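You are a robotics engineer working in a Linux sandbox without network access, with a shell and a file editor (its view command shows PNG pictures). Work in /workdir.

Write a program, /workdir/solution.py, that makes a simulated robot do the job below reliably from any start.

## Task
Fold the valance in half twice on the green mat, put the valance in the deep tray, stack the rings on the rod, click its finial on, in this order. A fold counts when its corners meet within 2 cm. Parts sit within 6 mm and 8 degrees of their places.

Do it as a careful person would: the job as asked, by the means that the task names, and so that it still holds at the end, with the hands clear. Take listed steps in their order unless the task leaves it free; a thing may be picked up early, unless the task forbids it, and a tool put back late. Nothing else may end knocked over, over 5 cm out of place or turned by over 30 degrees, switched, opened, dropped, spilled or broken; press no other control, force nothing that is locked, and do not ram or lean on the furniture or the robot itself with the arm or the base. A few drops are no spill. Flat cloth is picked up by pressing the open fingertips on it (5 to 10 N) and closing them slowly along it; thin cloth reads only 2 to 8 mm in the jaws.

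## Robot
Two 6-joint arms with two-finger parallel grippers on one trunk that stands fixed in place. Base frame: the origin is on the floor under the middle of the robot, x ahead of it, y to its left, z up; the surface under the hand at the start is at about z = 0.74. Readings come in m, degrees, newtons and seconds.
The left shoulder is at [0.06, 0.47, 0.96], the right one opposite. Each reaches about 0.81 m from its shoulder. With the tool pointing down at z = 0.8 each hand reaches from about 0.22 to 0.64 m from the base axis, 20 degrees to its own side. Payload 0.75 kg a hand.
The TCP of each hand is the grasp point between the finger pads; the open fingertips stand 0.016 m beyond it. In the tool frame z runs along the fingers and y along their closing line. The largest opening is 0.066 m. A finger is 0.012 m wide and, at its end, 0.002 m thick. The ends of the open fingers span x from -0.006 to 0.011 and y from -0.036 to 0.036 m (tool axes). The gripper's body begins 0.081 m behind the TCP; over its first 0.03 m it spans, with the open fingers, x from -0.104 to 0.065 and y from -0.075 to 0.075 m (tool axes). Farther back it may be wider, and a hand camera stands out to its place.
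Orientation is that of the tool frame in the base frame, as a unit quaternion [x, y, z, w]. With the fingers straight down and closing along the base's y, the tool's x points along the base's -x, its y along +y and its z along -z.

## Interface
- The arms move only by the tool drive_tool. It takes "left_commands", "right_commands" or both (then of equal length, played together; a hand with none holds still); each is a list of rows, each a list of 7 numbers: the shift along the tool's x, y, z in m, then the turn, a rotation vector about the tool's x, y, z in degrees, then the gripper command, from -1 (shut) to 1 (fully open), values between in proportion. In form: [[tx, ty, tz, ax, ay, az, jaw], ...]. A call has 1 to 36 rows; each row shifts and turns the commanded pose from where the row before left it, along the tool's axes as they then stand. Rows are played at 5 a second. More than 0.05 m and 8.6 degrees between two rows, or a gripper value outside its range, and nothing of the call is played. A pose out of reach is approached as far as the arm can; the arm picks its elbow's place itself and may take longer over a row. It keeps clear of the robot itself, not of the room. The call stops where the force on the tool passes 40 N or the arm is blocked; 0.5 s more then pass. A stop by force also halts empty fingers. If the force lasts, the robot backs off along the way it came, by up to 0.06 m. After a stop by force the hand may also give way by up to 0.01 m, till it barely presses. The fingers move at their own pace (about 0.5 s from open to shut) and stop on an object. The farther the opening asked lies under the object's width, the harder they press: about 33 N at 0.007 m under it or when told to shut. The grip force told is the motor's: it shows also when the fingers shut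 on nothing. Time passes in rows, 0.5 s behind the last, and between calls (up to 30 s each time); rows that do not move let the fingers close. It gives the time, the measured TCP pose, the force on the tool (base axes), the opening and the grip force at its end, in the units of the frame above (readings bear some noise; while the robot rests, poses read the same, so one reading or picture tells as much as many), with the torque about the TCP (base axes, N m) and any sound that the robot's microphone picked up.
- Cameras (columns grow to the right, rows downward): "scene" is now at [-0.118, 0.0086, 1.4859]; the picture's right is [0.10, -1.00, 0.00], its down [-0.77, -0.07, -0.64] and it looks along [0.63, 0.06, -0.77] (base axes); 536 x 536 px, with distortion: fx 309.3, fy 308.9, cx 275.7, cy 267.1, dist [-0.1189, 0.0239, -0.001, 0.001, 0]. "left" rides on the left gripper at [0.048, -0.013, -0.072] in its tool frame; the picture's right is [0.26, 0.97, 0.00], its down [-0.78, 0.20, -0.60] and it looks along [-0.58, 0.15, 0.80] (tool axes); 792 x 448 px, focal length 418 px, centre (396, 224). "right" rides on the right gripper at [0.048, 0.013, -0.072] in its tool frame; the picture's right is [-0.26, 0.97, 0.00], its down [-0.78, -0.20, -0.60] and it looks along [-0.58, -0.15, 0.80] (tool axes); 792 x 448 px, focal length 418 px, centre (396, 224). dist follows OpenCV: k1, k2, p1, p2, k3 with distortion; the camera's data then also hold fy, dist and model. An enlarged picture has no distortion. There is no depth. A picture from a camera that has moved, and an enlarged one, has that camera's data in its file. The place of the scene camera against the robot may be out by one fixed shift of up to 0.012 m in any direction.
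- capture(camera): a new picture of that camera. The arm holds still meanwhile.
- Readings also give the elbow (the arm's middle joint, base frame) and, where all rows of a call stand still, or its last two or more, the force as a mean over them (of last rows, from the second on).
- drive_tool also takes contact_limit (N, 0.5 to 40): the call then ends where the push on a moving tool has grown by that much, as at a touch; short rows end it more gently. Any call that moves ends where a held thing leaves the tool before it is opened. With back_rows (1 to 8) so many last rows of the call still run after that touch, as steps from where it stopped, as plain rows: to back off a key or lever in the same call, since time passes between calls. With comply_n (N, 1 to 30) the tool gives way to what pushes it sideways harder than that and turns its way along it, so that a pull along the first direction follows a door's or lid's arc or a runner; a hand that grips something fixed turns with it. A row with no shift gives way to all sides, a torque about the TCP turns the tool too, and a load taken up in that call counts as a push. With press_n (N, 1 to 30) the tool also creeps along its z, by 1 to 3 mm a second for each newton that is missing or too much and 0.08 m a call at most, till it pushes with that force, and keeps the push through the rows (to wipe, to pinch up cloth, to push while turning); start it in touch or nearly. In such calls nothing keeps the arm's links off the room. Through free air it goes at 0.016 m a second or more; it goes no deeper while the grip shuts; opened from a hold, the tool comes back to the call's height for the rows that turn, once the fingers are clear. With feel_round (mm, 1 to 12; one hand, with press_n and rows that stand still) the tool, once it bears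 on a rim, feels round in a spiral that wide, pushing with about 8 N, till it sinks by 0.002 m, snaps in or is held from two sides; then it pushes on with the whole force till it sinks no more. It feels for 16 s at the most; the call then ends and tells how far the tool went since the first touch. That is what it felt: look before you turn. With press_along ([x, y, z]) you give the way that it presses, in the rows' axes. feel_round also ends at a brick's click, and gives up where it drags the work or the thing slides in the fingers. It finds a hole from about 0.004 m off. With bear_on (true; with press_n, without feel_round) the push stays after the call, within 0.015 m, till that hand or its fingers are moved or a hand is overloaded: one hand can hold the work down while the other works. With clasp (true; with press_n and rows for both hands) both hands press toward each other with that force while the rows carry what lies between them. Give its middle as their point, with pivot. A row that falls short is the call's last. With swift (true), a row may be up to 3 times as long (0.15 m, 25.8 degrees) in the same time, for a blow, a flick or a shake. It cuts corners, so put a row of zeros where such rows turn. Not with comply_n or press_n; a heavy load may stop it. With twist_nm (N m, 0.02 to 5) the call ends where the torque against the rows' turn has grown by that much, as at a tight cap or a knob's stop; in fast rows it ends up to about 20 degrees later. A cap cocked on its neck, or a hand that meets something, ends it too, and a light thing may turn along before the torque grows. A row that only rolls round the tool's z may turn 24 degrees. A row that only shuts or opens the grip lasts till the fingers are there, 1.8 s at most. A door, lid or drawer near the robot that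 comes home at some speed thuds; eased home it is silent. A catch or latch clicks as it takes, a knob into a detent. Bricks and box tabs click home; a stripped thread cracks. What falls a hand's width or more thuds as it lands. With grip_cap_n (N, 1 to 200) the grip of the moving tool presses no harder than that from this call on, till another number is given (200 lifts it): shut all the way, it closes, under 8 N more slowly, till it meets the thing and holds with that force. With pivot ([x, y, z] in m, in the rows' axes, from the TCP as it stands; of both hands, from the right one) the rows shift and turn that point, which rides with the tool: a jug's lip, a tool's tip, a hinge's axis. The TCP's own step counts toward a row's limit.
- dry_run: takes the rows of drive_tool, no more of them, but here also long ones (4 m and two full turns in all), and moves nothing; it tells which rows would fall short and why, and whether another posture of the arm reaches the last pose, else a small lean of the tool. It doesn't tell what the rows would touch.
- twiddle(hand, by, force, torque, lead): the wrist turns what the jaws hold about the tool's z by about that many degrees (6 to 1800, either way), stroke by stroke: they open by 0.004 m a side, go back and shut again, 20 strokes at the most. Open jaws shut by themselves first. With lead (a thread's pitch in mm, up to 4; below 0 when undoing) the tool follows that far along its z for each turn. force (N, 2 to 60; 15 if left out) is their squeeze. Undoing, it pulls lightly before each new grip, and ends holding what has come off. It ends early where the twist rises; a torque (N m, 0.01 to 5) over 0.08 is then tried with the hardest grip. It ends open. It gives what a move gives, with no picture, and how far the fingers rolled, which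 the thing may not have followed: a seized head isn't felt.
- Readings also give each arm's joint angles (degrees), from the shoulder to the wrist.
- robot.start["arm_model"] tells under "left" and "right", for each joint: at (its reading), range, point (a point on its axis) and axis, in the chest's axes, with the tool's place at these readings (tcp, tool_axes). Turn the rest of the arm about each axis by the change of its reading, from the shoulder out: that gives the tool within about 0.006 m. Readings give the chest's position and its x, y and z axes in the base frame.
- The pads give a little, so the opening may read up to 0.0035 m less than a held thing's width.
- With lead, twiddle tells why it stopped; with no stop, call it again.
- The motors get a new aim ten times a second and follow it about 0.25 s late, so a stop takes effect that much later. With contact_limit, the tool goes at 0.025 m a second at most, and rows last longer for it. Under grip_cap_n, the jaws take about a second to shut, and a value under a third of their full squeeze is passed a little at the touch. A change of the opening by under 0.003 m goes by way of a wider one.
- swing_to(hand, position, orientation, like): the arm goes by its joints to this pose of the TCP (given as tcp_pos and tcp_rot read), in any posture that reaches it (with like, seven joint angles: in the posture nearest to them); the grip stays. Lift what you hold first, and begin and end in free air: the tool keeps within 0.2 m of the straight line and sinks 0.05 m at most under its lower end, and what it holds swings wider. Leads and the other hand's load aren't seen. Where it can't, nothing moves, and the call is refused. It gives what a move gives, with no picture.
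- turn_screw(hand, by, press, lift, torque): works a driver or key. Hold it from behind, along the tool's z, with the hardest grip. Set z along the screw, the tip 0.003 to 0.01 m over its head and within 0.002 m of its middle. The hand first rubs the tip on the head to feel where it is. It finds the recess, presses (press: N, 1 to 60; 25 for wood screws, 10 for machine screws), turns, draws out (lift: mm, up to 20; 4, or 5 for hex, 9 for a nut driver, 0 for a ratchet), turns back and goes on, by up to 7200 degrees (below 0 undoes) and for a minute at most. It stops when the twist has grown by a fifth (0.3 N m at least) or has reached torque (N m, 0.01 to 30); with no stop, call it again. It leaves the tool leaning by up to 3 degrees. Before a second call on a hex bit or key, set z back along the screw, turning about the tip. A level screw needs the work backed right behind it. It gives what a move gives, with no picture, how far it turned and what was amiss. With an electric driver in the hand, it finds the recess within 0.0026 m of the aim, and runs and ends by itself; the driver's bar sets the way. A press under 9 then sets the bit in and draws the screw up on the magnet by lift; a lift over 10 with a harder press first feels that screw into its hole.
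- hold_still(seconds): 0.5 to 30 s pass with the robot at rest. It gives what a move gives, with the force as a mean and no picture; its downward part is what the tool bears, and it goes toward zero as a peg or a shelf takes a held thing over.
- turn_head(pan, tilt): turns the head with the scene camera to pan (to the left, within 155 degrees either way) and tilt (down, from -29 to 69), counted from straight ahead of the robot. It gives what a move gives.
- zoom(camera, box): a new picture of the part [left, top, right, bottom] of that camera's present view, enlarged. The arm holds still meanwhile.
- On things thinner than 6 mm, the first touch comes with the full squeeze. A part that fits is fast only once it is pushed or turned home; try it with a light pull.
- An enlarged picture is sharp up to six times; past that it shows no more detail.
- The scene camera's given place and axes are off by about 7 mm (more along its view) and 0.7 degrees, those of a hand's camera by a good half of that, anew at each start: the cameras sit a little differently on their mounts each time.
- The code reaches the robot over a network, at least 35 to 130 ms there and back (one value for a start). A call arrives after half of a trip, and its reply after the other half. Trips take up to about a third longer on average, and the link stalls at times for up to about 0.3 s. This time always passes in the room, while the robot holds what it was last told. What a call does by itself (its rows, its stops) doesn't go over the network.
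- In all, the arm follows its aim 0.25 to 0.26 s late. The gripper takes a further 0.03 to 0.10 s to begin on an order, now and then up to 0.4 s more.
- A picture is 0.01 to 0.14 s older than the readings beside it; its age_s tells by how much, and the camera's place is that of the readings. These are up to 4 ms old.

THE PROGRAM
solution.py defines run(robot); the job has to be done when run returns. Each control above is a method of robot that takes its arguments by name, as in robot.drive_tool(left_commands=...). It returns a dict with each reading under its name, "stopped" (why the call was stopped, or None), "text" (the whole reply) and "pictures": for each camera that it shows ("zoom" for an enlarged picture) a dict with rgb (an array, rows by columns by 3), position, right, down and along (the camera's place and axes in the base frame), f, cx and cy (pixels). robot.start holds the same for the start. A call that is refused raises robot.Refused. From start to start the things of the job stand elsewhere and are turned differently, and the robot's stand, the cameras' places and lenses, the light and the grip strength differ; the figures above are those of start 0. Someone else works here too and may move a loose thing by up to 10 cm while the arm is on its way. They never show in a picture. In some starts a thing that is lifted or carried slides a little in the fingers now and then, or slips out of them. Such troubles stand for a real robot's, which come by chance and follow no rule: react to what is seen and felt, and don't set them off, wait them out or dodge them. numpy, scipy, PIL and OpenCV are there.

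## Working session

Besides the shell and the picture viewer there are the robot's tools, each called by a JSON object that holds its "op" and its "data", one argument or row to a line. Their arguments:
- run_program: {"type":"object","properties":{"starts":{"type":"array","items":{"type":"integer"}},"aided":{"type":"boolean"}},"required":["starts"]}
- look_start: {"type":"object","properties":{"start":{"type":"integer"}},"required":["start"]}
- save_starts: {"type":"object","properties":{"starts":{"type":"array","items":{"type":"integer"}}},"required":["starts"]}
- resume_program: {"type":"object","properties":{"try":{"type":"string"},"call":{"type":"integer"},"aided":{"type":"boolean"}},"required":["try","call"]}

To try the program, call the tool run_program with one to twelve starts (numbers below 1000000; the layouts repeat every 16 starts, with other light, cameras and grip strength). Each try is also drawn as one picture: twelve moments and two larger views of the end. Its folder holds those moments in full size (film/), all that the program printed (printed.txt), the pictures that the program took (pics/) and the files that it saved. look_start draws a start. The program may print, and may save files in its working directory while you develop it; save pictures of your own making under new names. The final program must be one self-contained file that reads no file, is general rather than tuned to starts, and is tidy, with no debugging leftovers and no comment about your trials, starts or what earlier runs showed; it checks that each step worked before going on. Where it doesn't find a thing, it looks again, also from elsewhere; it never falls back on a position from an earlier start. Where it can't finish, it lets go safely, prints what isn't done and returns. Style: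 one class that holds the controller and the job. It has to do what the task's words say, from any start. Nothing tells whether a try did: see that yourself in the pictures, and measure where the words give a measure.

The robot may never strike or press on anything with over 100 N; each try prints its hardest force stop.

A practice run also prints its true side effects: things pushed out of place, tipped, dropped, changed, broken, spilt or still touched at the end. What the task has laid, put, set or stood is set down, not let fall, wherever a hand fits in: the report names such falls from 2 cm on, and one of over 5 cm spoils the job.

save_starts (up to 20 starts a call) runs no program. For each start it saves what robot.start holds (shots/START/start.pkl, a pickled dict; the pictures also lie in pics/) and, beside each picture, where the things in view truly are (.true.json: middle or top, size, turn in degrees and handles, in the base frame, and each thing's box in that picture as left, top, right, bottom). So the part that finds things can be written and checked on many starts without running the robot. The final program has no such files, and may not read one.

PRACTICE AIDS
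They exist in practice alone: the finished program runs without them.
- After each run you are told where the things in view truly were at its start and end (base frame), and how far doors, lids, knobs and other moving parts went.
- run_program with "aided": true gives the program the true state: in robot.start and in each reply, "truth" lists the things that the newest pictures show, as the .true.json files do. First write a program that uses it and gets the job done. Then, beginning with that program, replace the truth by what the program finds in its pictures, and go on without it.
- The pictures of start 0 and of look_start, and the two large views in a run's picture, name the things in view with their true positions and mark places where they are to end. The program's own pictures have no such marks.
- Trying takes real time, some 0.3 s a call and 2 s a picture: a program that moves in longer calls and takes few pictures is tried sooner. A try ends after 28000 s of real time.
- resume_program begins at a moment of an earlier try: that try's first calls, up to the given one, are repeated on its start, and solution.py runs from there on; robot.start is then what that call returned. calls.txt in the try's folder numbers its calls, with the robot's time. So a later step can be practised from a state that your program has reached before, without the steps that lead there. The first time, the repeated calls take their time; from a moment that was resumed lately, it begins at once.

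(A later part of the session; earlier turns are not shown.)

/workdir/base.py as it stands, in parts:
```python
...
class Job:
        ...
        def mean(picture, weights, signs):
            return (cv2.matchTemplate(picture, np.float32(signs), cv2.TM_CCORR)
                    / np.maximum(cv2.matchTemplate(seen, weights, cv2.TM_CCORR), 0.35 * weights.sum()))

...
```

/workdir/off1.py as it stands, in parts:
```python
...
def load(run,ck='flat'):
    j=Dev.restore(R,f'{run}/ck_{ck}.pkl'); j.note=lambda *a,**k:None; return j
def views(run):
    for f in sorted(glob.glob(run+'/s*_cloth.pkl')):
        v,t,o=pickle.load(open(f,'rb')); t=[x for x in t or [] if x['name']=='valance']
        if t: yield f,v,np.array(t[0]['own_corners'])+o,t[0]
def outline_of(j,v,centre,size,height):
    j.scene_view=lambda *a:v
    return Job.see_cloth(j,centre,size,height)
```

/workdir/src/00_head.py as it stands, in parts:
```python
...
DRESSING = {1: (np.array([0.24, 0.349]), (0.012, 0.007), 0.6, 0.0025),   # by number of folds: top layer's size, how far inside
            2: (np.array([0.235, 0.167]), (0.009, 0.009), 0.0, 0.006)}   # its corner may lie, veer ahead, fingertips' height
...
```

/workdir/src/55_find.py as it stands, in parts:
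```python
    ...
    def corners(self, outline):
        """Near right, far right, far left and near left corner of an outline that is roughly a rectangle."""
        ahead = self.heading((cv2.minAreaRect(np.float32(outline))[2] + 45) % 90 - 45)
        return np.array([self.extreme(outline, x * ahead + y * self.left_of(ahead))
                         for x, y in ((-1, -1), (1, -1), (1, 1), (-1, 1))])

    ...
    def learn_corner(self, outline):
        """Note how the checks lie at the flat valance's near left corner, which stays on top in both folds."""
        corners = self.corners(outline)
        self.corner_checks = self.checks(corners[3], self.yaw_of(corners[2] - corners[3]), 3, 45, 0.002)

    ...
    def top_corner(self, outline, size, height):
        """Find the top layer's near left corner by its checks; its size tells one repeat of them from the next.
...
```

```bash
cd /workdir; cat dev.py; cat seq.py; cat rel.py; cat ms.py; cat off1.py; for s in 2 8 26; do echo == $s; cat runs/070_start$s/log.txt | cut -c1-220 | head -70; done
```

```text
# ---- development harness
import pickle, time, os
np.set_printoptions(precision=1, suppress=True, linewidth=200)
class Spy:
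    def __init__(s, r, n=0): s.r=r; s.n=n; s.start=r.start; s.Refused=r.Refused; s.last=r.start
    def __getattr__(s, k):
        f=getattr(s.r,k)
        def g(**kw):
            s.n+=1; s.last=f(**kw); return s.last
        return g
class Dev(Job):
    verbose=False
    def play(self, steps, **o):
        ok=super().play(steps, **o)
        if self.verbose or not ok:
            for h in steps:
                w=self.where(h); g=[p for p,_ in steps[h] if p is not None]; g=g[-1] if g else w
                self.note(f"{'' if ok else 'STOP '}#{self.robot.n} t={self.state['t']:.0f} {h[0]} n={len(steps[h])} at",(w[:3,3]-[0,0,MAT_Z])*1000,'err',(w-g)[:3,3]*1000,np.degrees(self.turn_of(w[:3,:3]@g[:3,:3].T)),'F',self.state[h+'_contact_force'],f"gap {self.state[h+'_finger_gap']*1000:.1f} {self.state[h+'_grasp_force']}",o or '',self.state['stopped'] or '')
        extra=[l for l in self.state['text'].split('\n') if not l.startswith(('t:','left_','right_','chest','head pan','left joints allow','right joints allow','stops so far','stopped in'))]
        if extra: self.note('    TEXT',extra)
        if 'out of reach' in self.state['text']: print('OUT OF REACH',self.robot.n)
        return ok
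    def checkpoint(self,name):
        d={k:v for k,v in self.__dict__.items() if k not in('robot',)}
        d['_n']=self.robot.n
        pickle.dump(d,open(f'ck_{name}.pkl','wb')); self.note('CHECKPOINT',name,'call',self.robot.n,'t',self.state['t'])
    @classmethod
    def restore(cls,robot,path):
        d=pickle.load(open(path,'rb')); j=cls.__new__(cls); j.robot=Spy(robot,d.pop('_n')); j.__dict__.update(d); return j
    def truth(self,name='valance'):
        return [t for t in self.robot.last.get('truth',[]) if t['name']==name]
    def off(self):
        return np.r_[(self.phase-[0.002,0.0275]+0.025)%0.05-0.025,0]
    def tc(self,label=''):
        t=self.truth()
        if not t: return None
        c=np.array(t[0]['own_corners'])+self.off(); d=lambda a,b:round(np.linalg.norm(c[a]-c[b])*1000)
        self.note('TRUTH',label,((c-[0,0,MAT_Z])*1000).round().astype(int).tolist(),'top',t[0]['top_z'],'open',t[0].get('lies_open'),'gaps',[d(*p) for p in((0,1),(2,3),(0,2),(0,3),(1,2),(1,3))])
        return c
    def keep(self,name,v):
        cv2.imwrite(f's{self.shots:02d}_{name}.png',np.clip(v['rgb'],0,255).astype(np.uint8)[...,::-1]); pickle.dump((v,self.robot.last.get('truth'),self.off()),open(f's{self.shots:02d}_{name}.pkl','wb'))
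    def snap(self,name,centre=(0.45,0.05),size=0.7,hands=()):
        self.shots=getattr(self,'shots',0)+1
        if size: self.keep(name,self.scene_view(self.at(centre,0),size)); self.tc(name)
        for h in hands: self.keep(name+'_'+h[0],self.hand_view(h,learn=False))
    def scene_view(self,*a):
        self.lastview=super().scene_view(*a); return self.lastview
    def see_cloth(self,centre,size,height=0.003):
        o=super().see_cloth(centre,size,height); self.shots=getattr(self,'shots',0)+1
        pickle.dump((self.lastview,self.robot.last.get('truth'),self.off()),open(f's{self.shots:02d}_cloth.pkl','wb'))
        m=(o.min(0)+o.max(0))/2; S=(o.max(0)-o.min(0)).max()+0.06; px=S/500
        rgb,pl=self.top_view(self.lastview,m,S,height,px); im=np.clip(rgb,0,255).astype(np.uint8)[...,::-1].copy()
        P=lambda p:np.int32(np.round((pl[0,0]-p[...,:2])[...,::-1]/px))
        for p in P(o[::6]): im[p[1],p[0]]=(0,255,255)
        c=self.tc(getattr(self,'stage','cloth'))
        for i,p in enumerate([] if c is None else c): cv2.circle(im,tuple(P(p)),3,[(0,0,255),(255,0,255),(255,128,0),(0,128,255)][i],-1)
        cv2.imwrite(f's{self.shots:02d}_cloth.png',im); self.note('corners',(self.corners(o)*1000).round().tolist())
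        return o
    def report(self):
        for h in HANDS:
            e=self.errors[h]; self.note(h,len(self.sightings[h]),h in self.tip_pixels,np.degrees(e[:6]),e[6:9]*1e3,np.degrees(e[9:11]),e[11:13]*1e3,e[13:16]*1e3,np.degrees(e[16:]))
        self.note('phase',self.phase*1000,'scene',self.head['pose'][:3,:3]@self.scene_error[:3,3]*1000,np.degrees(self.turn_of(self.scene_error[:3,:3])))
    def st(self,l,hands=HANDS):
        self.note(l,f"#{self.robot.n} t={self.state['t']:.0f}",[(h[0],((self.where(h)[:3,3]-[0,0,MAT_Z])*1000).round().tolist(),self.state[h+'_contact_force'][2],round(self.state[h+'_finger_gap']*1000,1),self.state[h+'_grasp_force']) for h in hands])
    def dbg(self,kind,view,hand,held,foot,rod):
        T=lambda n:[np.array(t['centre'])+self.off() for t in self.truth(n)]
        tr=T('curtain ring' if kind=='ring' else 'ball finial'); 
        self.note('aim',kind,'moved in hand',((foot-(hand@held)[:3,3])*1000),'gap',round(self.state['left_finger_gap']*1000,1),end=' ')
        if tr:
            t=max(tr,key=lambda p:p[2]); self.note('err',(foot-t+[0,0,0.005 if kind=='ring' else 0.0155])*1000,'tilt',max(self.truth('curtain ring' if kind=='ring' else 'ball finial'),key=lambda t:t['centre'][2])['tilt'],end=' ')
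        if rod is not None and T('curtain ring rod'): self.note('rod err',(rod-T('curtain ring rod')[0][:2])*1000,end=' ')
        self.note('')
    def dbh(self,kind,view,place):
        f=self.locate(view,kind,place,0.02,self.floor_at(place))
        tr=[np.array(t['centre'])+self.off() for t in self.truth('curtain ring' if kind=='ring' else 'ball finial')]
        if f and tr: self.note('hover',kind,round(f[0][0],2),min((f[0][1]-t[:2] for t in tr),key=np.linalg.norm)*1000)
    def note(self,*a,**k):
        print(*a,**k,file=open('log.txt','a'))
P={'t1':0.004,'d1':0.015,'snap':0,'d2':0.012}
def variant(*options):
    import fcntl
    with open('/workdir/v/variant.txt','r+') as f:
        fcntl.flock(f,fcntl.LOCK_EX); k=int(f.read()); f.seek(0); f.write(str(k+1))
    print('variant',options[k%len(options)],file=open('log.txt','a')); return options[k%len(options)]
import glob,sys,re,ast,numpy as np
for run in sum((sorted(glob.glob(f'/workdir/runs/{a}*'),key=lambda r:int(r.split('start')[-1])) for a in sys.argv[1:]),[]):
    L=open(run+'/log.txt').read().split('\n'); out=[run.split('/')[-1].replace('start','')]; last=None; fin={}
    for l in L:
        if l.startswith('variant'): out.append(re.sub(r"[{}' ]|0\.0+(?=[1-9])",'',l[8:]))
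        if l.startswith('scooped'): out.append('sc'+'/'.join(re.findall(r'\], \S+, (\S+),',l)))
        if l.startswith('bare'): out.append('b'+l[9:])
        if l.startswith(('FAILED','DONE','SLIP')): out.append(l)
        m=re.match(r'TRUTH (\w+) (\[\[.*\]\]) top (\S+) open (\S+) gaps (.*)',l)
        if m and m[1] in('open','f1','f2','in'):
            c=np.array(ast.literal_eval(m[2])); g=ast.literal_eval(m[5])
            if m[1]!=last: out.append('| '+m[1]); last=m[1]
            out.append(m[4] if m[1]=='open' else max(g[:2]) if m[1]=='f1' else f"{max(g)}{['AB','CD','AC','AD','BC','BD'][int(np.argmax(g))]}")
    p=open(run+'/printed.txt').read()
    if 'Traceback' in p: out.append(p.strip().split('\n')[-1])
    if 'OUT OF REACH' in p: out.append('OOR')
    print(*out)
import glob,sys,re,ast,numpy as np
for run in sum((sorted(glob.glob(f'/workdir/runs/{a}*'),key=lambda r:int(r.split('start')[-1])) for a in sys.argv[2:]),[]):
    L=open(run+'/log.txt').read().split('\n'); out=[run.split('/')[-1].replace('start','')]; seen={}
    for l in L:
        if l.startswith('variant'): out.append(re.sub(r"[{}' ]|0\.0+(?=[1-9])",'',l[8:]))
        if l.startswith('scooped'): out.append('sc'+'/'.join(re.findall(r'\], \S+, (\S+),',l)))
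        if l.startswith('FAILED'): out.append(l)
        m=re.match(r'TRUTH (\w+) (\[\[.*\]\]) top (\S+) open (\S+) gaps (.*)',l)
        if m and m[1] in sys.argv[1].split(','):
            c=np.array(ast.literal_eval(m[2])); g=ast.literal_eval(m[5])
            if m[1][:2]=='f1': s=f'| {m[1]} A-B {c[0,0]-c[1,0]},{c[0,1]-c[1,1]} D-C {c[3,0]-c[2,0]},{c[3,1]-c[2,1]} ={max(g[:2])}'
            else: r=np.int32(np.round(c-c.mean(0))); s=f'| {m[1]} x'+','.join(map(str,r[:,0]))+' y'+','.join(map(str,r[:,1]))+f' ={max(g)}'
            if m[1] in seen and len(sys.argv[1].split(','))>1 and not sys.argv[1].endswith(',all'): out[seen[m[1]]]=s
            else: seen[m[1]]=len(out); out.append(s)
    p=open(run+'/printed.txt').read()
    if 'Traceback' in p: out.append(p.strip().split('\n')[-1])
    if 'OUT OF REACH' in p: out.append('OOR')
    print(*out)
import sys,glob,cv2,numpy as np,os
pat,H=sys.argv[1],int(sys.argv[2]); rows=[]
for run in sum((sorted(glob.glob(f'/workdir/runs/{a}*'),key=lambda r:int(r.split('start')[-1])) for a in sys.argv[3:]),[]):
    r=[]
    for f in sorted(sum((glob.glob(run+'/'+p) for p in pat.split(',')),[])):
        im=cv2.imread(f); k=H/im.shape[0]; im=cv2.resize(im,(round(im.shape[1]*k),H),interpolation=cv2.INTER_AREA)
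        cv2.putText(im,(os.path.basename(run).replace('start','')+' ' if not r else '')+os.path.basename(f)[1:-4],(4,14),0,0.45,(0,255,255),1); r.append(im)
    if r: rows.append(np.hstack(r))
W=max(r.shape[1] for r in rows); rows=[cv2.copyMakeBorder(r,0,0,0,W-r.shape[1]+3,0) for r in rows]
n=max(1,1950//W); rows+=[rows[0]*0]*(-len(rows)%n)
cv2.imwrite('/workdir/v/t.png',np.vstack([np.hstack(rows[i:i+n]) for i in range(0,len(rows),n)]))
import glob,pickle,sys,numpy as np,cv2
exec(open('/workdir/solution.py').read().split('def run(robot)')[0])
class R: start=None; Refused=Exception
def load(run,ck='flat'):
    j=Dev.restore(R,f'{run}/ck_{ck}.pkl'); j.note=lambda *a,**k:None; return j
def views(run):
    for f in sorted(glob.glob(run+'/s*_cloth.pkl')):
        v,t,o=pickle.load(open(f,'rb')); t=[x for x in t or [] if x['name']=='valance']
        if t: yield f,v,np.array(t[0]['own_corners'])+o,t[0]
def outline_of(j,v,centre,size,height):
    j.scene_view=lambda *a:v
    return Job.see_cloth(j,centre,size,height)
== 2
variant {'d2': 0.002}
lane 0.035 0.25
CHECKPOINT cal call 22 t 17.3
TRUTH open [[379, -9, 2], [331, -232, 5], [425, 40, 14], [553, 257, 2]] top 0.766 open 0.6 gaps [228, 252, 68, 318, 288, 537]
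corners [[332.0, -235.0], [621.0, 10.0], [550.0, 256.0], [260.0, 41.0]]
flat? 0.11621938356132117 0.6118240199851631
[array([451.7,   6.7]), array([ 352.2, -201.7])]
pinched #28 t=35 [('l', [454.0, 4.0, 2.0], 2.7, 2.4, 6.2), ('r', [353.0, -199.0, 1.0], 7.2, 2.7, 7.7)]
TRUTH open [[266, -121, 1], [732, -127, 29], [686, 201, 10], [296, 226, 4]] top 0.769 open 0.91 gaps [467, 391, 529, 348, 332, 562]
corners [[264.0, -121.0], [759.0, -135.0], [735.0, 200.0], [295.0, 226.0]]
flat? 0.03614616757352901 0.9445954887054905
CHECKPOINT flat call 37 t 56.0
pinched #42 t=72 [('l', [533.0, 202.0, 1.0], 5.2, 2.7, 8.8), ('r', [507.0, -113.0, 1.0], 6.8, 2.4, 7.9)]
CHECKPOINT fold1 call 49 t 88.5
TRUTH f1 [[272, -155, 1], [279, -139, 1], [279, 210, 1], [271, 197, 5]] top 0.756 open 0.51 gaps [17, 16, 365, 352, 349, 336]
corners [[270.0, -155.0], [517.0, -143.0], [516.0, 215.0], [278.0, 209.0]]
top 1 0.99 [ 0. 13.] 0.0025
TRUTH f1 [[268, -149, 2], [279, -139, 1], [281, 212, 1], [275, 203, 4]] top 0.756 open 0.51 gaps [15, 11, 361, 352, 351, 342]
corners [[267.0, -150.0], [514.0, -143.0], [516.0, 213.0], [279.0, 211.0]]
top 1 0.98 [1. 9.] 0.0025
CHECKPOINT even call 57 t 98.4
bare 0.01
pinched #62 t=125 [('r', [262.0, 37.0, -0.0], 5.3, 0.0, 26.3), ('l', [496.0, 31.0, 3.0], 4.7, 7.8, 8.0)]
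pinched #68 t=134 [('r', [264.0, 39.0, -0.0], 5.1, 0.0, 32.9)]
pinched #74 t=143 [('r', [264.0, 37.0, -0.0], 8.0, 0.3, 33.5)]
FAILED Slipped()
TRUTH failed [[251, -110, 6], [258, -99, 1], [268, 178, 1], [268, 169, 5]] top 0.813 open 0.44 gaps [14, 10, 289, 280, 277, 268]
== 8
variant {'d2': 0.002}
lane 0.035 0.25
CHECKPOINT cal call 22 t 18.9
TRUTH open [[378, -10, 2], [330, -234, 5], [424, 38, 14], [552, 256, 2]] top 0.766 open 0.6 gaps [229, 253, 68, 318, 288, 538]
corners [[331.0, -236.0], [620.0, 9.0], [550.0, 255.0], [260.0, 41.0]]
flat? 0.11665715738960142 0.6082262423928766
[array([451.8,   6.2]), array([ 351.2, -202.6])]
pinched #28 t=37 [('l', [457.0, 4.0, 3.0], 4.2, 7.5, 11.7), ('r', [352.0, -200.0, 0.0], 4.6, 2.7, 8.1)]
TRUTH open [[265, -133, 3], [740, -128, 2], [668, 199, 20], [292, 216, 3]] top 0.768 open 0.91 gaps [475, 377, 522, 350, 335, 565]
corners [[265.0, -134.0], [737.0, -132.0], [727.0, 199.0], [291.0, 215.0]]
flat? 0.041556229465367744 0.9421758282600114
CHECKPOINT flat call 37 t 59.2
pinched #42 t=72 [('l', [532.0, 192.0, 1.0], 4.2, 2.7, 8.2), ('r', [505.0, -124.0, 0.0], 3.7, 2.7, 7.6)]
CHECKPOINT fold1 call 49 t 89.3
TRUTH f1 [[270, -152, 2], [272, -138, 1], [271, 215, 1], [271, 198, 6]] top 0.753 open 0.51 gaps [14, 18, 367, 350, 353, 336]
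corners [[269.0, -153.0], [514.0, -145.0], [513.0, 215.0], [270.0, 213.0]]
top 1 0.99 [ 2. 16.] 0.0025
TRUTH f1 [[270, -151, 2], [272, -138, 1], [271, 215, 1], [274, 201, 6]] top 0.753 open 0.51 gaps [13, 15, 366, 352, 353, 339]
corners [[270.0, -152.0], [514.0, -145.0], [513.0, 215.0], [270.0, 214.0]]
top 1 0.99 [ 5. 13.] 0.0025
TRUTH f1 [[269, -149, 2], [272, -138, 1], [271, 215, 1], [274, 203, 6]] top 0.754 open 0.51 gaps [11, 13, 364, 352, 353, 341]
corners [[269.0, -150.0], [514.0, -145.0], [512.0, 214.0], [270.0, 213.0]]
top 1 0.98 [ 4.7 12.8] 0.0025
TRUTH f1 [[267, -145, 3], [271, -136, 1], [274, 217, 1], [278, 206, 6]] top 0.754 open 0.51 gaps [10, 13, 362, 351, 353, 342]
corners [[266.0, -147.0], [512.0, -145.0], [511.0, 214.0], [274.0, 216.0]]
top 1 0.99 [ 7. 10.] 0.001
TRUTH f1 [[265, -144, 3], [270, -135, 1], [276, 219, 1], [279, 208, 6]] top 0.754 open 0.51 gaps [10, 12, 363, 352, 354, 343]
corners [[266.0, -144.0], [511.0, -145.0], [512.0, 214.0], [275.0, 218.0]]
top 1 0.99 [ 6. 10.] 0.001
TRUTH f1 [[265, -143, 3], [270, -135, 1], [276, 219, 1], [279, 208, 6]] top 0.754 open 0.51 gaps [10, 12, 362, 351, 354, 343]
corners [[266.0, -144.0], [511.0, -145.0], [512.0, 214.0], [275.0, 218.0]]
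top 1 0.99 [ 6. 10.] -0.0005
TRUTH f1 [[265, -143, 3], [270, -135, 1], [276, 219, 1], [280, 209, 7]] top 0.754 open 0.51 gaps [10, 12, 362, 352, 354, 344]
corners [[265.0, -144.0], [511.0, -145.0], [512.0, 214.0], [275.0, 218.0]]
top 1 0.98 [ 6. 10.] -0.0005
TRUTH f1 [[264, -142, 3], [269, -134, 1], [277, 219, 1], [281, 210, 7]] top 0.754 open 0.51 gaps [10, 12, 361, 352, 353, 344]
corners [[264.0, -143.0], [509.0, -145.0], [513.0, 214.0], [276.0, 218.0]]
top 1 0.98 [7. 9.] -0.0005
CHECKPOINT even call 99 t 161.0
bare 0.013
pinched #104 t=179 [('r', [268.0, 45.0, -0.0], 4.7, 2.4, 8.8), ('l', [490.0, 29.0, 3.0], 5.2, 2.4, 7.9)]
CHECKPOINT fold2 call 111 t 198.1
TRUTH f2 [[263, 186, 1], [269, 187, 4], [267, 195, 5], [278, 191, 10]] top 0.765 open 0.25 gaps [7, 13, 11, 18, 8, 12]
corners [[266.0, 23.0], [504.0, 23.0], [511.0, 195.0], [268.0, 195.0]]
top 2 0.99 [19.  5.] 0.006
TRUTH f2 [[263, 186, 1], [269, 187, 4], [266, 195, 4], [268, 188, 10]] top 0.765 open 0.25 gaps [7, 9, 10, 10, 9, 6]
corners [[268.0, 20.0], [511.0, 25.0], [505.0, 196.0], [267.0, 195.0]]
top 2 0.99 [8.4 7.6] 0.006
CHECKPOINT dressed call 119 t 209.6
wall #123 t=218 [('r', [414.0, -266.0, 18.0], 6.9, 4.5, 32.9)]
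tray [ 407.6 -383.3] -4.5 0.4038504265099764 -0.1397046292871237 0.0
scooped #133 t=242 [('l', [289.0, 37.0, 3.0], 0.2, 10.8, 11.1), ('r', [487.0, 48.0, 6.0], 3.6, 3.6, 13.0)]
TRUTH in [[289, -57, 6], [296, -55, 11], [303, -43, 9], [302, -59, 15]] top 0.764 open 0.26 gaps [9, 17, 20, 16, 14, 8]
corners [[298.0, -223.0], [528.0, -234.0], [540.0, -56.0], [295.0, -53.0]]
top 2 0.99 [15.8 14.2] 0.006
TRUTH in [[289, -57, 6], [296, -55, 11], [302, -43, 9], [302, -58, 15]] top 0.764 open 0.26 gaps [9, 16, 19, 16, 14, 8]
corners [[301.0, -224.0], [528.0, -234.0], [540.0, -56.0], [295.0, -53.0]]
top 2 0.99 [14.8 14.2] 0.006
TRUTH in [[289, -56, 6], [296, -53, 10], [301, -40, 7], [297, -54, 13]] top 0.765 open 0.26 gaps [9, 16, 20, 11, 14, 3]
corners [[299.0, -225.0], [533.0, -231.0], [536.0, -51.0], [301.0, -41.0]]
top 2 0.99 [10.7 13.5] 0.0045
TRUTH in [[289, -56, 6], [296, -51, 11], [301, -35, 7], [297, -50, 13]] top 0.766 open 0.27 gaps [10, 17, 24, 12, 17, 2]
corners [[299.0, -220.0], [535.0, -228.0], [535.0, -49.0], [301.0, -37.0]]
top 2 0.99 [ 3.6 14.7] 0.0045
TRUTH in [[289, -56, 6], [299, -45, 10], [306, -27, 6], [303, -39, 13]] top 0.766 open 0.27 gaps [15, 14, 34, 23, 20, 8]
corners [[296.0, -213.0], [535.0, -226.0], [541.0, -48.0], [306.0, -29.0]]
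top 2 0.99 [ 1.4 12.9] 0.003
TRUTH in [[289, -55, 6], [299, -45, 10], [306, -27, 6], [305, -36, 13]] top 0.766 open 0.27 gaps [15, 11, 33, 26, 20, 11]
corners [[293.0, -208.0], [535.0, -226.0], [542.0, -47.0], [306.0, -29.0]]
top 2 0.99 [4.5 8.8] 0.003
== 26
variant {'d2': 0.002}
lane 0.044943741878245805 0.25
CHECKPOINT cal call 22 t 18.1
TRUTH open [[381, 90, 2], [333, -134, 5], [427, 138, 14], [555, 356, 2]] top 0.766 open 0.6 gaps [229, 253, 68, 318, 288, 538]
corners [[334.0, -135.0], [623.0, 111.0], [553.0, 355.0], [264.0, 140.0]]
flat? 0.11660641923410475 0.6082020839771612
[array([452.4, 109.2]), array([ 354.1, -101.3])]
pinched #28 t=31 [('l', [453.0, 111.0, 1.0], 5.1, 2.5, 7.4), ('r', [355.0, -101.0, 0.0], 8.6, 2.5, 7.7)]
TRUTH open [[268, -128, 6], [741, -118, 1], [682, 211, 4], [283, 217, 2]] top 0.769 open 0.93 gaps [473, 399, 535, 345, 334, 567]
corners [[269.0, -129.0], [738.0, -121.0], [726.0, 211.0], [283.0, 217.0]]
flat? 0.03398508123808197 0.9560805631671729
CHECKPOINT flat call 37 t 51.9
pinched #42 t=62 [('l', [522.0, 203.0, 1.0], 5.5, 2.2, 7.5), ('r', [509.0, -116.0, 0.0], 7.6, 2.5, 7.9)]
CHECKPOINT fold1 call 49 t 79.1
TRUTH f1 [[270, -137, 5], [272, -127, 1], [270, 226, 1], [271, 211, 4]] top 0.754 open 0.52 gaps [11, 15, 363, 348, 353, 338]
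corners [[272.0, -138.0], [512.0, -132.0], [511.0, 227.0], [269.0, 224.0]]
top 1 1.0 [ 4. 15.] 0.0025
TRUTH f1 [[268, -134, 4], [271, -127, 1], [272, 228, 1], [276, 218, 4]] top 0.755 open 0.51 gaps [8, 11, 362, 352, 355, 345]
corners [[269.0, -135.0], [512.0, -131.0], [508.0, 226.0], [271.0, 226.0]]
top 1 0.99 [ 7. 10.] 0.0025
TRUTH f1 [[266, -131, 4], [271, -127, 1], [273, 228, 1], [279, 220, 4]] top 0.755 open 0.51 gaps [7, 10, 359, 351, 355, 347]
corners [[268.0, -132.0], [511.0, -132.0], [509.0, 228.0], [272.0, 226.0]]
top 1 0.99 [10.  8.] 0.0025
CHECKPOINT even call 64 t 98.8
bare 0.015
pinched #69 t=112 [('r', [266.0, 57.0, 1.0], 4.7, 2.5, 12.1), ('l', [489.0, 43.0, 2.0], 5.6, 2.2, 7.9)]
CHECKPOINT fold2 call 76 t 132.2
TRUTH f2 [[263, 191, 1], [269, 196, 1], [266, 205, 1], [279, 200, 7]] top 0.769 open 0.25 gaps [8, 15, 14, 19, 9, 12]
corners [[265.0, 33.0], [507.0, 38.0], [510.0, 209.0], [265.0, 204.0]]
top 2 0.98 [18.  4.] 0.006
TRUTH f2 [[262, 191, 1], [268, 196, 1], [265, 205, 1], [267, 198, 6]] top 0.768 open 0.26 gaps [8, 9, 14, 10, 9, 5]
corners [[266.0, 30.0], [510.0, 39.0], [503.0, 208.0], [264.0, 204.0]]
top 2 0.99 [7.4 6.6] 0.006
CHECKPOINT dressed call 84 t 143.0
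wall #88 t=151 [('r', [410.0, -165.0, 17.0], 3.7, 4.5, 32.8)]
tray [ 425.7 -281. ] 7.0 0.4015796245932579 -0.12708764190971852 0.5
scooped #98 t=173 [('l', [287.0, 48.0, 4.0], 0.8, 9.2, 19.3), ('r', [487.0, 58.0, 9.0], 3.0, 5.3, 13.2)]
TRUTH in [[273, -77, 6], [279, -69, 9], [282, -57, 6], [287, -70, 14]] top 0.762 open 0.27 gaps [10, 16, 22, 18, 13, 9]
corners [[299.0, -237.0], [532.0, -213.0], [522.0, -38.0], [282.0, -58.0]]
top 2 0.98 [15.7 13.2] 0.006
TRUTH in [[273, -77, 6], [278, -69, 8], [282, -57, 6], [282, -69, 11]] top 0.763 open 0.27 gaps [10, 13, 22, 13, 13, 5]
corners [[298.0, -237.0], [532.0, -213.0], [519.0, -36.0], [281.0, -59.0]]
top 2 0.99 [11.6 11.4] 0.006
TRUTH in [[273, -77, 6], [278, -69, 8], [282, -57, 6], [282, -69, 11]] top 0.763 open 0.27 gaps [10, 13, 22, 13, 13, 5]
corners [[298.0, -237.0], [532.0, -213.0], [519.0, -36.0], [281.0, -59.0]]
top 2 0.99 [11.6 11.4] 0.006
TRUTH in [[272, -76, 6], [278, -68, 8], [282, -56, 6], [282, -67, 11]] top 0.763 open 0.27 gaps [10, 12, 22, 14, 13, 5]
corners [[297.0, -237.0], [533.0, -212.0], [519.0, -36.0], [281.0, -58.0]]
top 2 0.99 [ 9.6 11.5] 0.0045
TRUTH in [[272, -76, 6], [278, -67, 8], [282, -55, 6], [283, -64, 11]] top 0.763 open 0.26 gaps [11, 10, 23, 17, 13, 7]
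corners [[297.0, -236.0], [532.0, -212.0], [519.0, -36.0], [281.0, -57.0]]
top 2 0.99 [11.5  9.4] 0.003
TRUTH in [[272, -76, 6], [277, -68, 8], [281, -56, 6], [281, -66, 11]] top 0.763 open 0.27 gaps [10, 11, 22, 14, 13, 5]
corners [[297.0, -237.0], [533.0, -211.0], [517.0, -35.0], [280.0, -58.0]]
top 2 0.99 [ 9.6 10.5] 0.003
wall #143 t=247 [('r', [399.0, -10.0, 17.0], 2.6, 4.5, 32.5)]
CHECKPOINT tray call 147 t 254.4
rings 0 5
ring [545.1 494.3] (-70, 6)
hover ring 1.33 [ 0.3 -0.9]
[ 57.5  59.5  63.5  69.4  74.2  77.5  82.3  91.9 102.4 108.8 110.3 108.1 101.8  95.   86.7]
aim ring moved in hand [-0.8 -0.4 -4.2] gap 40.5 err [-0.1  0.2 -0.2] tilt 1 rod err [-0.9 -0.5] 
ring down #166 t=278 [('l', [517.0, 411.0, 21.0], 3.2, 40.5, 32.2)]
rings 1 4
ring [397.  454.3] (0, 3)
hover ring 1.04 [-0.1 -0.4]
[ 76.1  93.3 105.1 110.6 111.  106.3  98.5  90.7  83.2  73.1  65.9  62.5  60.5  59.4  59.4]
aim ring moved in hand [-0.1  1.4  0.9] gap 40.5 err [-0.4 -0.6  0.1] tilt 0 rod err [-0.7 -0.4] 
ring down #187 t=303 [('l', [514.0, 410.0, 26.0], 4.8, 40.3, 32.6)]
rings 2 3
```

```bash
cd /workdir; ls runs/070_start2/ | head -50; python3 - <<'E'
import cv2,glob,numpy as np
fs=[sorted(glob.glob(f'/workdir/runs/070_start{s}/s*_cloth.png')) for s in (2,8,26)]
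ims=[cv2.imread(fs[0][3]),cv2.imread(fs[1][9]),cv2.imread(fs[2][4])]
cv2.imwrite('v/t.png',np.hstack([cv2.resize(i,(640,640)) for i in ims]))
E
python3 seq.py 070
```

```text
calls.txt
ck_cal.pkl
ck_even.pkl
ck_flat.pkl
ck_fold1.pkl
film
film.png
log.txt
pics
printed.txt
s01_cloth.pkl
s01_cloth.png
s03_cloth.pkl
s03_cloth.png
s05_cloth.pkl
s05_cloth.png
s06_cloth.pkl
s06_cloth.png
s07_failed.pkl
s07_failed.png
s07_failed_l.pkl
s07_failed_l.png
s07_failed_r.pkl
s07_failed_r.png
solution.py
070_2 d2:2 | open 0.6 0.91 | f1 17 15 b FAILED Slipped()
070_5  | open 0.6 0.92 | f1 24 9 b3 | f2 21AD 9AB sc10.1/3.1 | in 22CD 16CD 16CD 16AC 16AC 15AC 15AC DONE
070_8 d2:2 | open 0.6 0.91 | f1 18 15 13 13 12 12 12 12 b3 | f2 18AD 10AC sc10.8/3.6 | in 20AC 19AC 20AC 24AC 34AC 33AC DONE
070_12  | open 0.6 0.97 | f1 17 10 b3 | f2 19AD 13AC sc8.1/5.7 | in 13AD 9AD DONE
070_22  | open 0.6 0.93 | f1 21 12 b4 | f2 15CD 13CD 13BC sc9.9/4.0 | in 23CD 20CD 18CD 13CD 15CD 14AC DONE
070_23 d2:2 | open 0.6 0.91 | f1 16 12 b4 | f2 21AD 15AC sc6.6/4.2 | in 19AD 12AC 12AC DONE
070_26 d2:2 | open 0.6 0.93 | f1 15 11 10 b5 | f2 19AD 14AC sc9.2/5.3 | in 22AC 22AC 22AC 22AC 23AC 22AC DONE
070_27  | open 0.6 0.93 | f1 18 15 11 b3 | f2 25AD 16AC 15AC sc7.4/4.4 | in 15AD 11AC DONE
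070_29 d2:2 | open 0.6 0.94 | f1 16 9 b3 | f2 22AD 13BC sc10.1/3.5 | in 20AD 17AC 17AC 17AC 15AC 15AC DONE
070_30  | open 0.6 0.92 | f1 15 11 b3 | f2 21AD 21AD 16AC sc9.2/5.2 | in 16CD 12CD 12CD DONE
```

View /workdir/v/t.png

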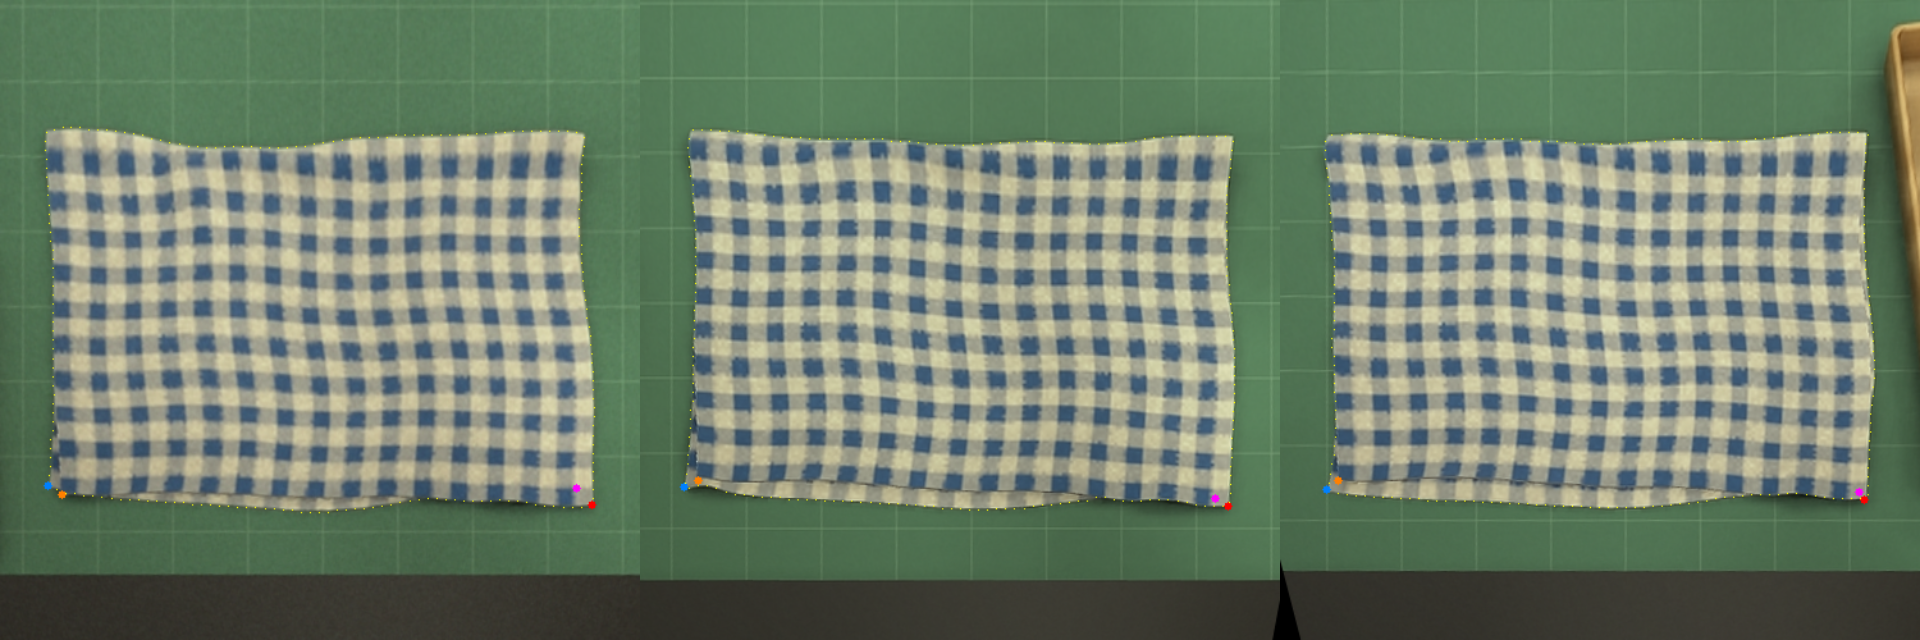

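```bash
cd /workdir; cat > t4.py <<'E'
from off1 import *
import re
rows=[]
for run in sorted(glob.glob('runs/070_*')+glob.glob('runs/069_*')+glob.glob('runs/068_*')):
    src=run if os.path.exists(run+'/ck_flat.pkl') else 'runs/068_start'+run.split('start')[-1]
    if not os.path.exists(src+'/ck_flat.pkl'): continue
    j=load(src)
    if not hasattr(j,'corner_checks'):
        for f,v,c,t in views(src):
            if t['lies_open']>0.85: o=outline_of(j,v,(0.5,j.lane),0.7,0.003); j.learn_corner(o)
    for f,v,c,t in views(run):
        if t['lies_open']>0.35: continue
        tray=c[:,1].mean()<0.1; floor=0.005*tray
        cen=c[:,:2].mean(0)+(0.12,-0.085)
        o=outline_of(j,v,cen,0.4,floor+0.003)
        s,top,ways,inside=j.top_corner(o,DRESSING[2][0],floor+0.008)
        k=j.corners(o); bound=top-inside@ways
        crease=(o[np.linalg.norm(o-(k[0]+0.03*ways[0]),axis=1)<0.03]@ways[1]).max()
        rel=(c[:,:2]-bound)@ways.T*1000
        rows.append((run[5:],tray,(crease-bound@ways[1])*1000,*(inside*1000),*rel.ravel(),*(c[:,2]-0.74-floor)*1000))
pickle.dump(rows,open('v/t4.pkl','wb'))
last=None
for r in rows:
    if r[0].startswith('070') and (r[0],r[1])!=last: print(r[0],int(r[1]),np.round(r[2:]).astype(int))
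    last=(r[0],r[1])
a=np.array([r[1:] for r in rows],float); print(len(a))
L,ix,iy=a[:,1],a[:,2],a[:,3]
for n,i in (('Ax',4),('Ay',5),('Bx',6),('By',7),('Cx',8),('Cy',9),('Dx',10),('Dy',11)):
    X=np.c_[np.ones(len(a)),L-175,ix-10,iy-10,a[:,0]]; w=np.linalg.lstsq(X,a[:,i],rcond=None)[0]
    print(n,'mean %.1f sd %.1f'%(a[:,i].mean(),a[:,i].std()),np.round(w,2).tolist(),'res %.1f'%(a[:,i]-X@w).std())
E
python3 t4.py
```

```text
070_start12 0 [181  19   5   2  11   9   7   5   0  19   3   1   2   3   6]
070_start12 1 [181  13   3   1   6   6   7   2  -1  12   2   1   3   4   7]
070_start22 0 [183  16   7   1  10   8  10   2   0  15   6   1   3   3   6]
070_start22 1 [186  14  21   0   8   7   9  10  -2  13  20   1   3   1   7]
070_start23 0 [180  22   5   3  13  11   8   7   0  21   4   1   2   2   7]
070_start23 1 [181  21   3   2   8   9   8   9  -1  19   3   1   3   3   6]
070_start26 0 [180  19   5   2  13   8   9   6   0  19   5   1   1   1   7]
070_start26 1 [185  17  14   1  18   8  11  12  -1  16  13   1   4   1   9]
070_start27 0 [183  22   5   1  15   9   9   7   0  20   6   1   4   5  13]
070_start27 1 [183  15   2   2   7   8   7   9  -2  14   1   1   3   4   9]
070_start29 0 [178  21   4   2  12   7  12   5  -1  21   3   1   3   1   6]
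070_start29 1 [182  21  11   1  12   6  12  12  -1  20  11   1   4   3   7]
070_start30 0 [181  20   4   2  14  11  14   6  -1  19   3   1   3   1   8]
070_start30 1 [180  11  14   1   7  10   7   7  -1  10  14   1   3   3   8]
070_start5 0 [182  22   5   2   9  11   8   8   0  21   5   1   3   4   9]
070_start5 1 [184  16  19   1   8  10   7  14  -1  14  20   1   3   2   9]
070_start8 0 [180  18   4   1   9   7   8   5   0  16   4   1   4   5  10]
070_start8 1 [186  16  14   1  13   8  11  15  -1  14  15   1   6   4  10]
90
Ax mean 1.1 sd 2.0 [4.15, -0.38, 0.1, 0.11, -0.39] res 1.7
Ay mean 11.2 sd 4.9 [-0.78, 1.75, 0.03, -0.38, -4.77] res 3.6
Bx mean 8.3 sd 2.7 [9.68, -0.12, 0.22, 0.09, -2.06] res 2.1
By mean 9.6 sd 2.9 [4.63, 0.72, 0.04, -0.12, -2.12] res 2.5
Cx mean 8.5 sd 3.6 [0.82, 0.56, 0.43, 0.16, 2.63] res 2.2
Cy mean -0.7 sd 0.9 [-0.12, 0.04, 0.02, 0.01, -1.52] res 0.6
Dx mean 13.2 sd 5.3 [9.13, 0.01, 0.97, -0.03, -0.21] res 0.8
Dy mean 8.0 sd 4.5 [8.99, 0.01, 0.04, 1.01, 0.01] res 0.7
```

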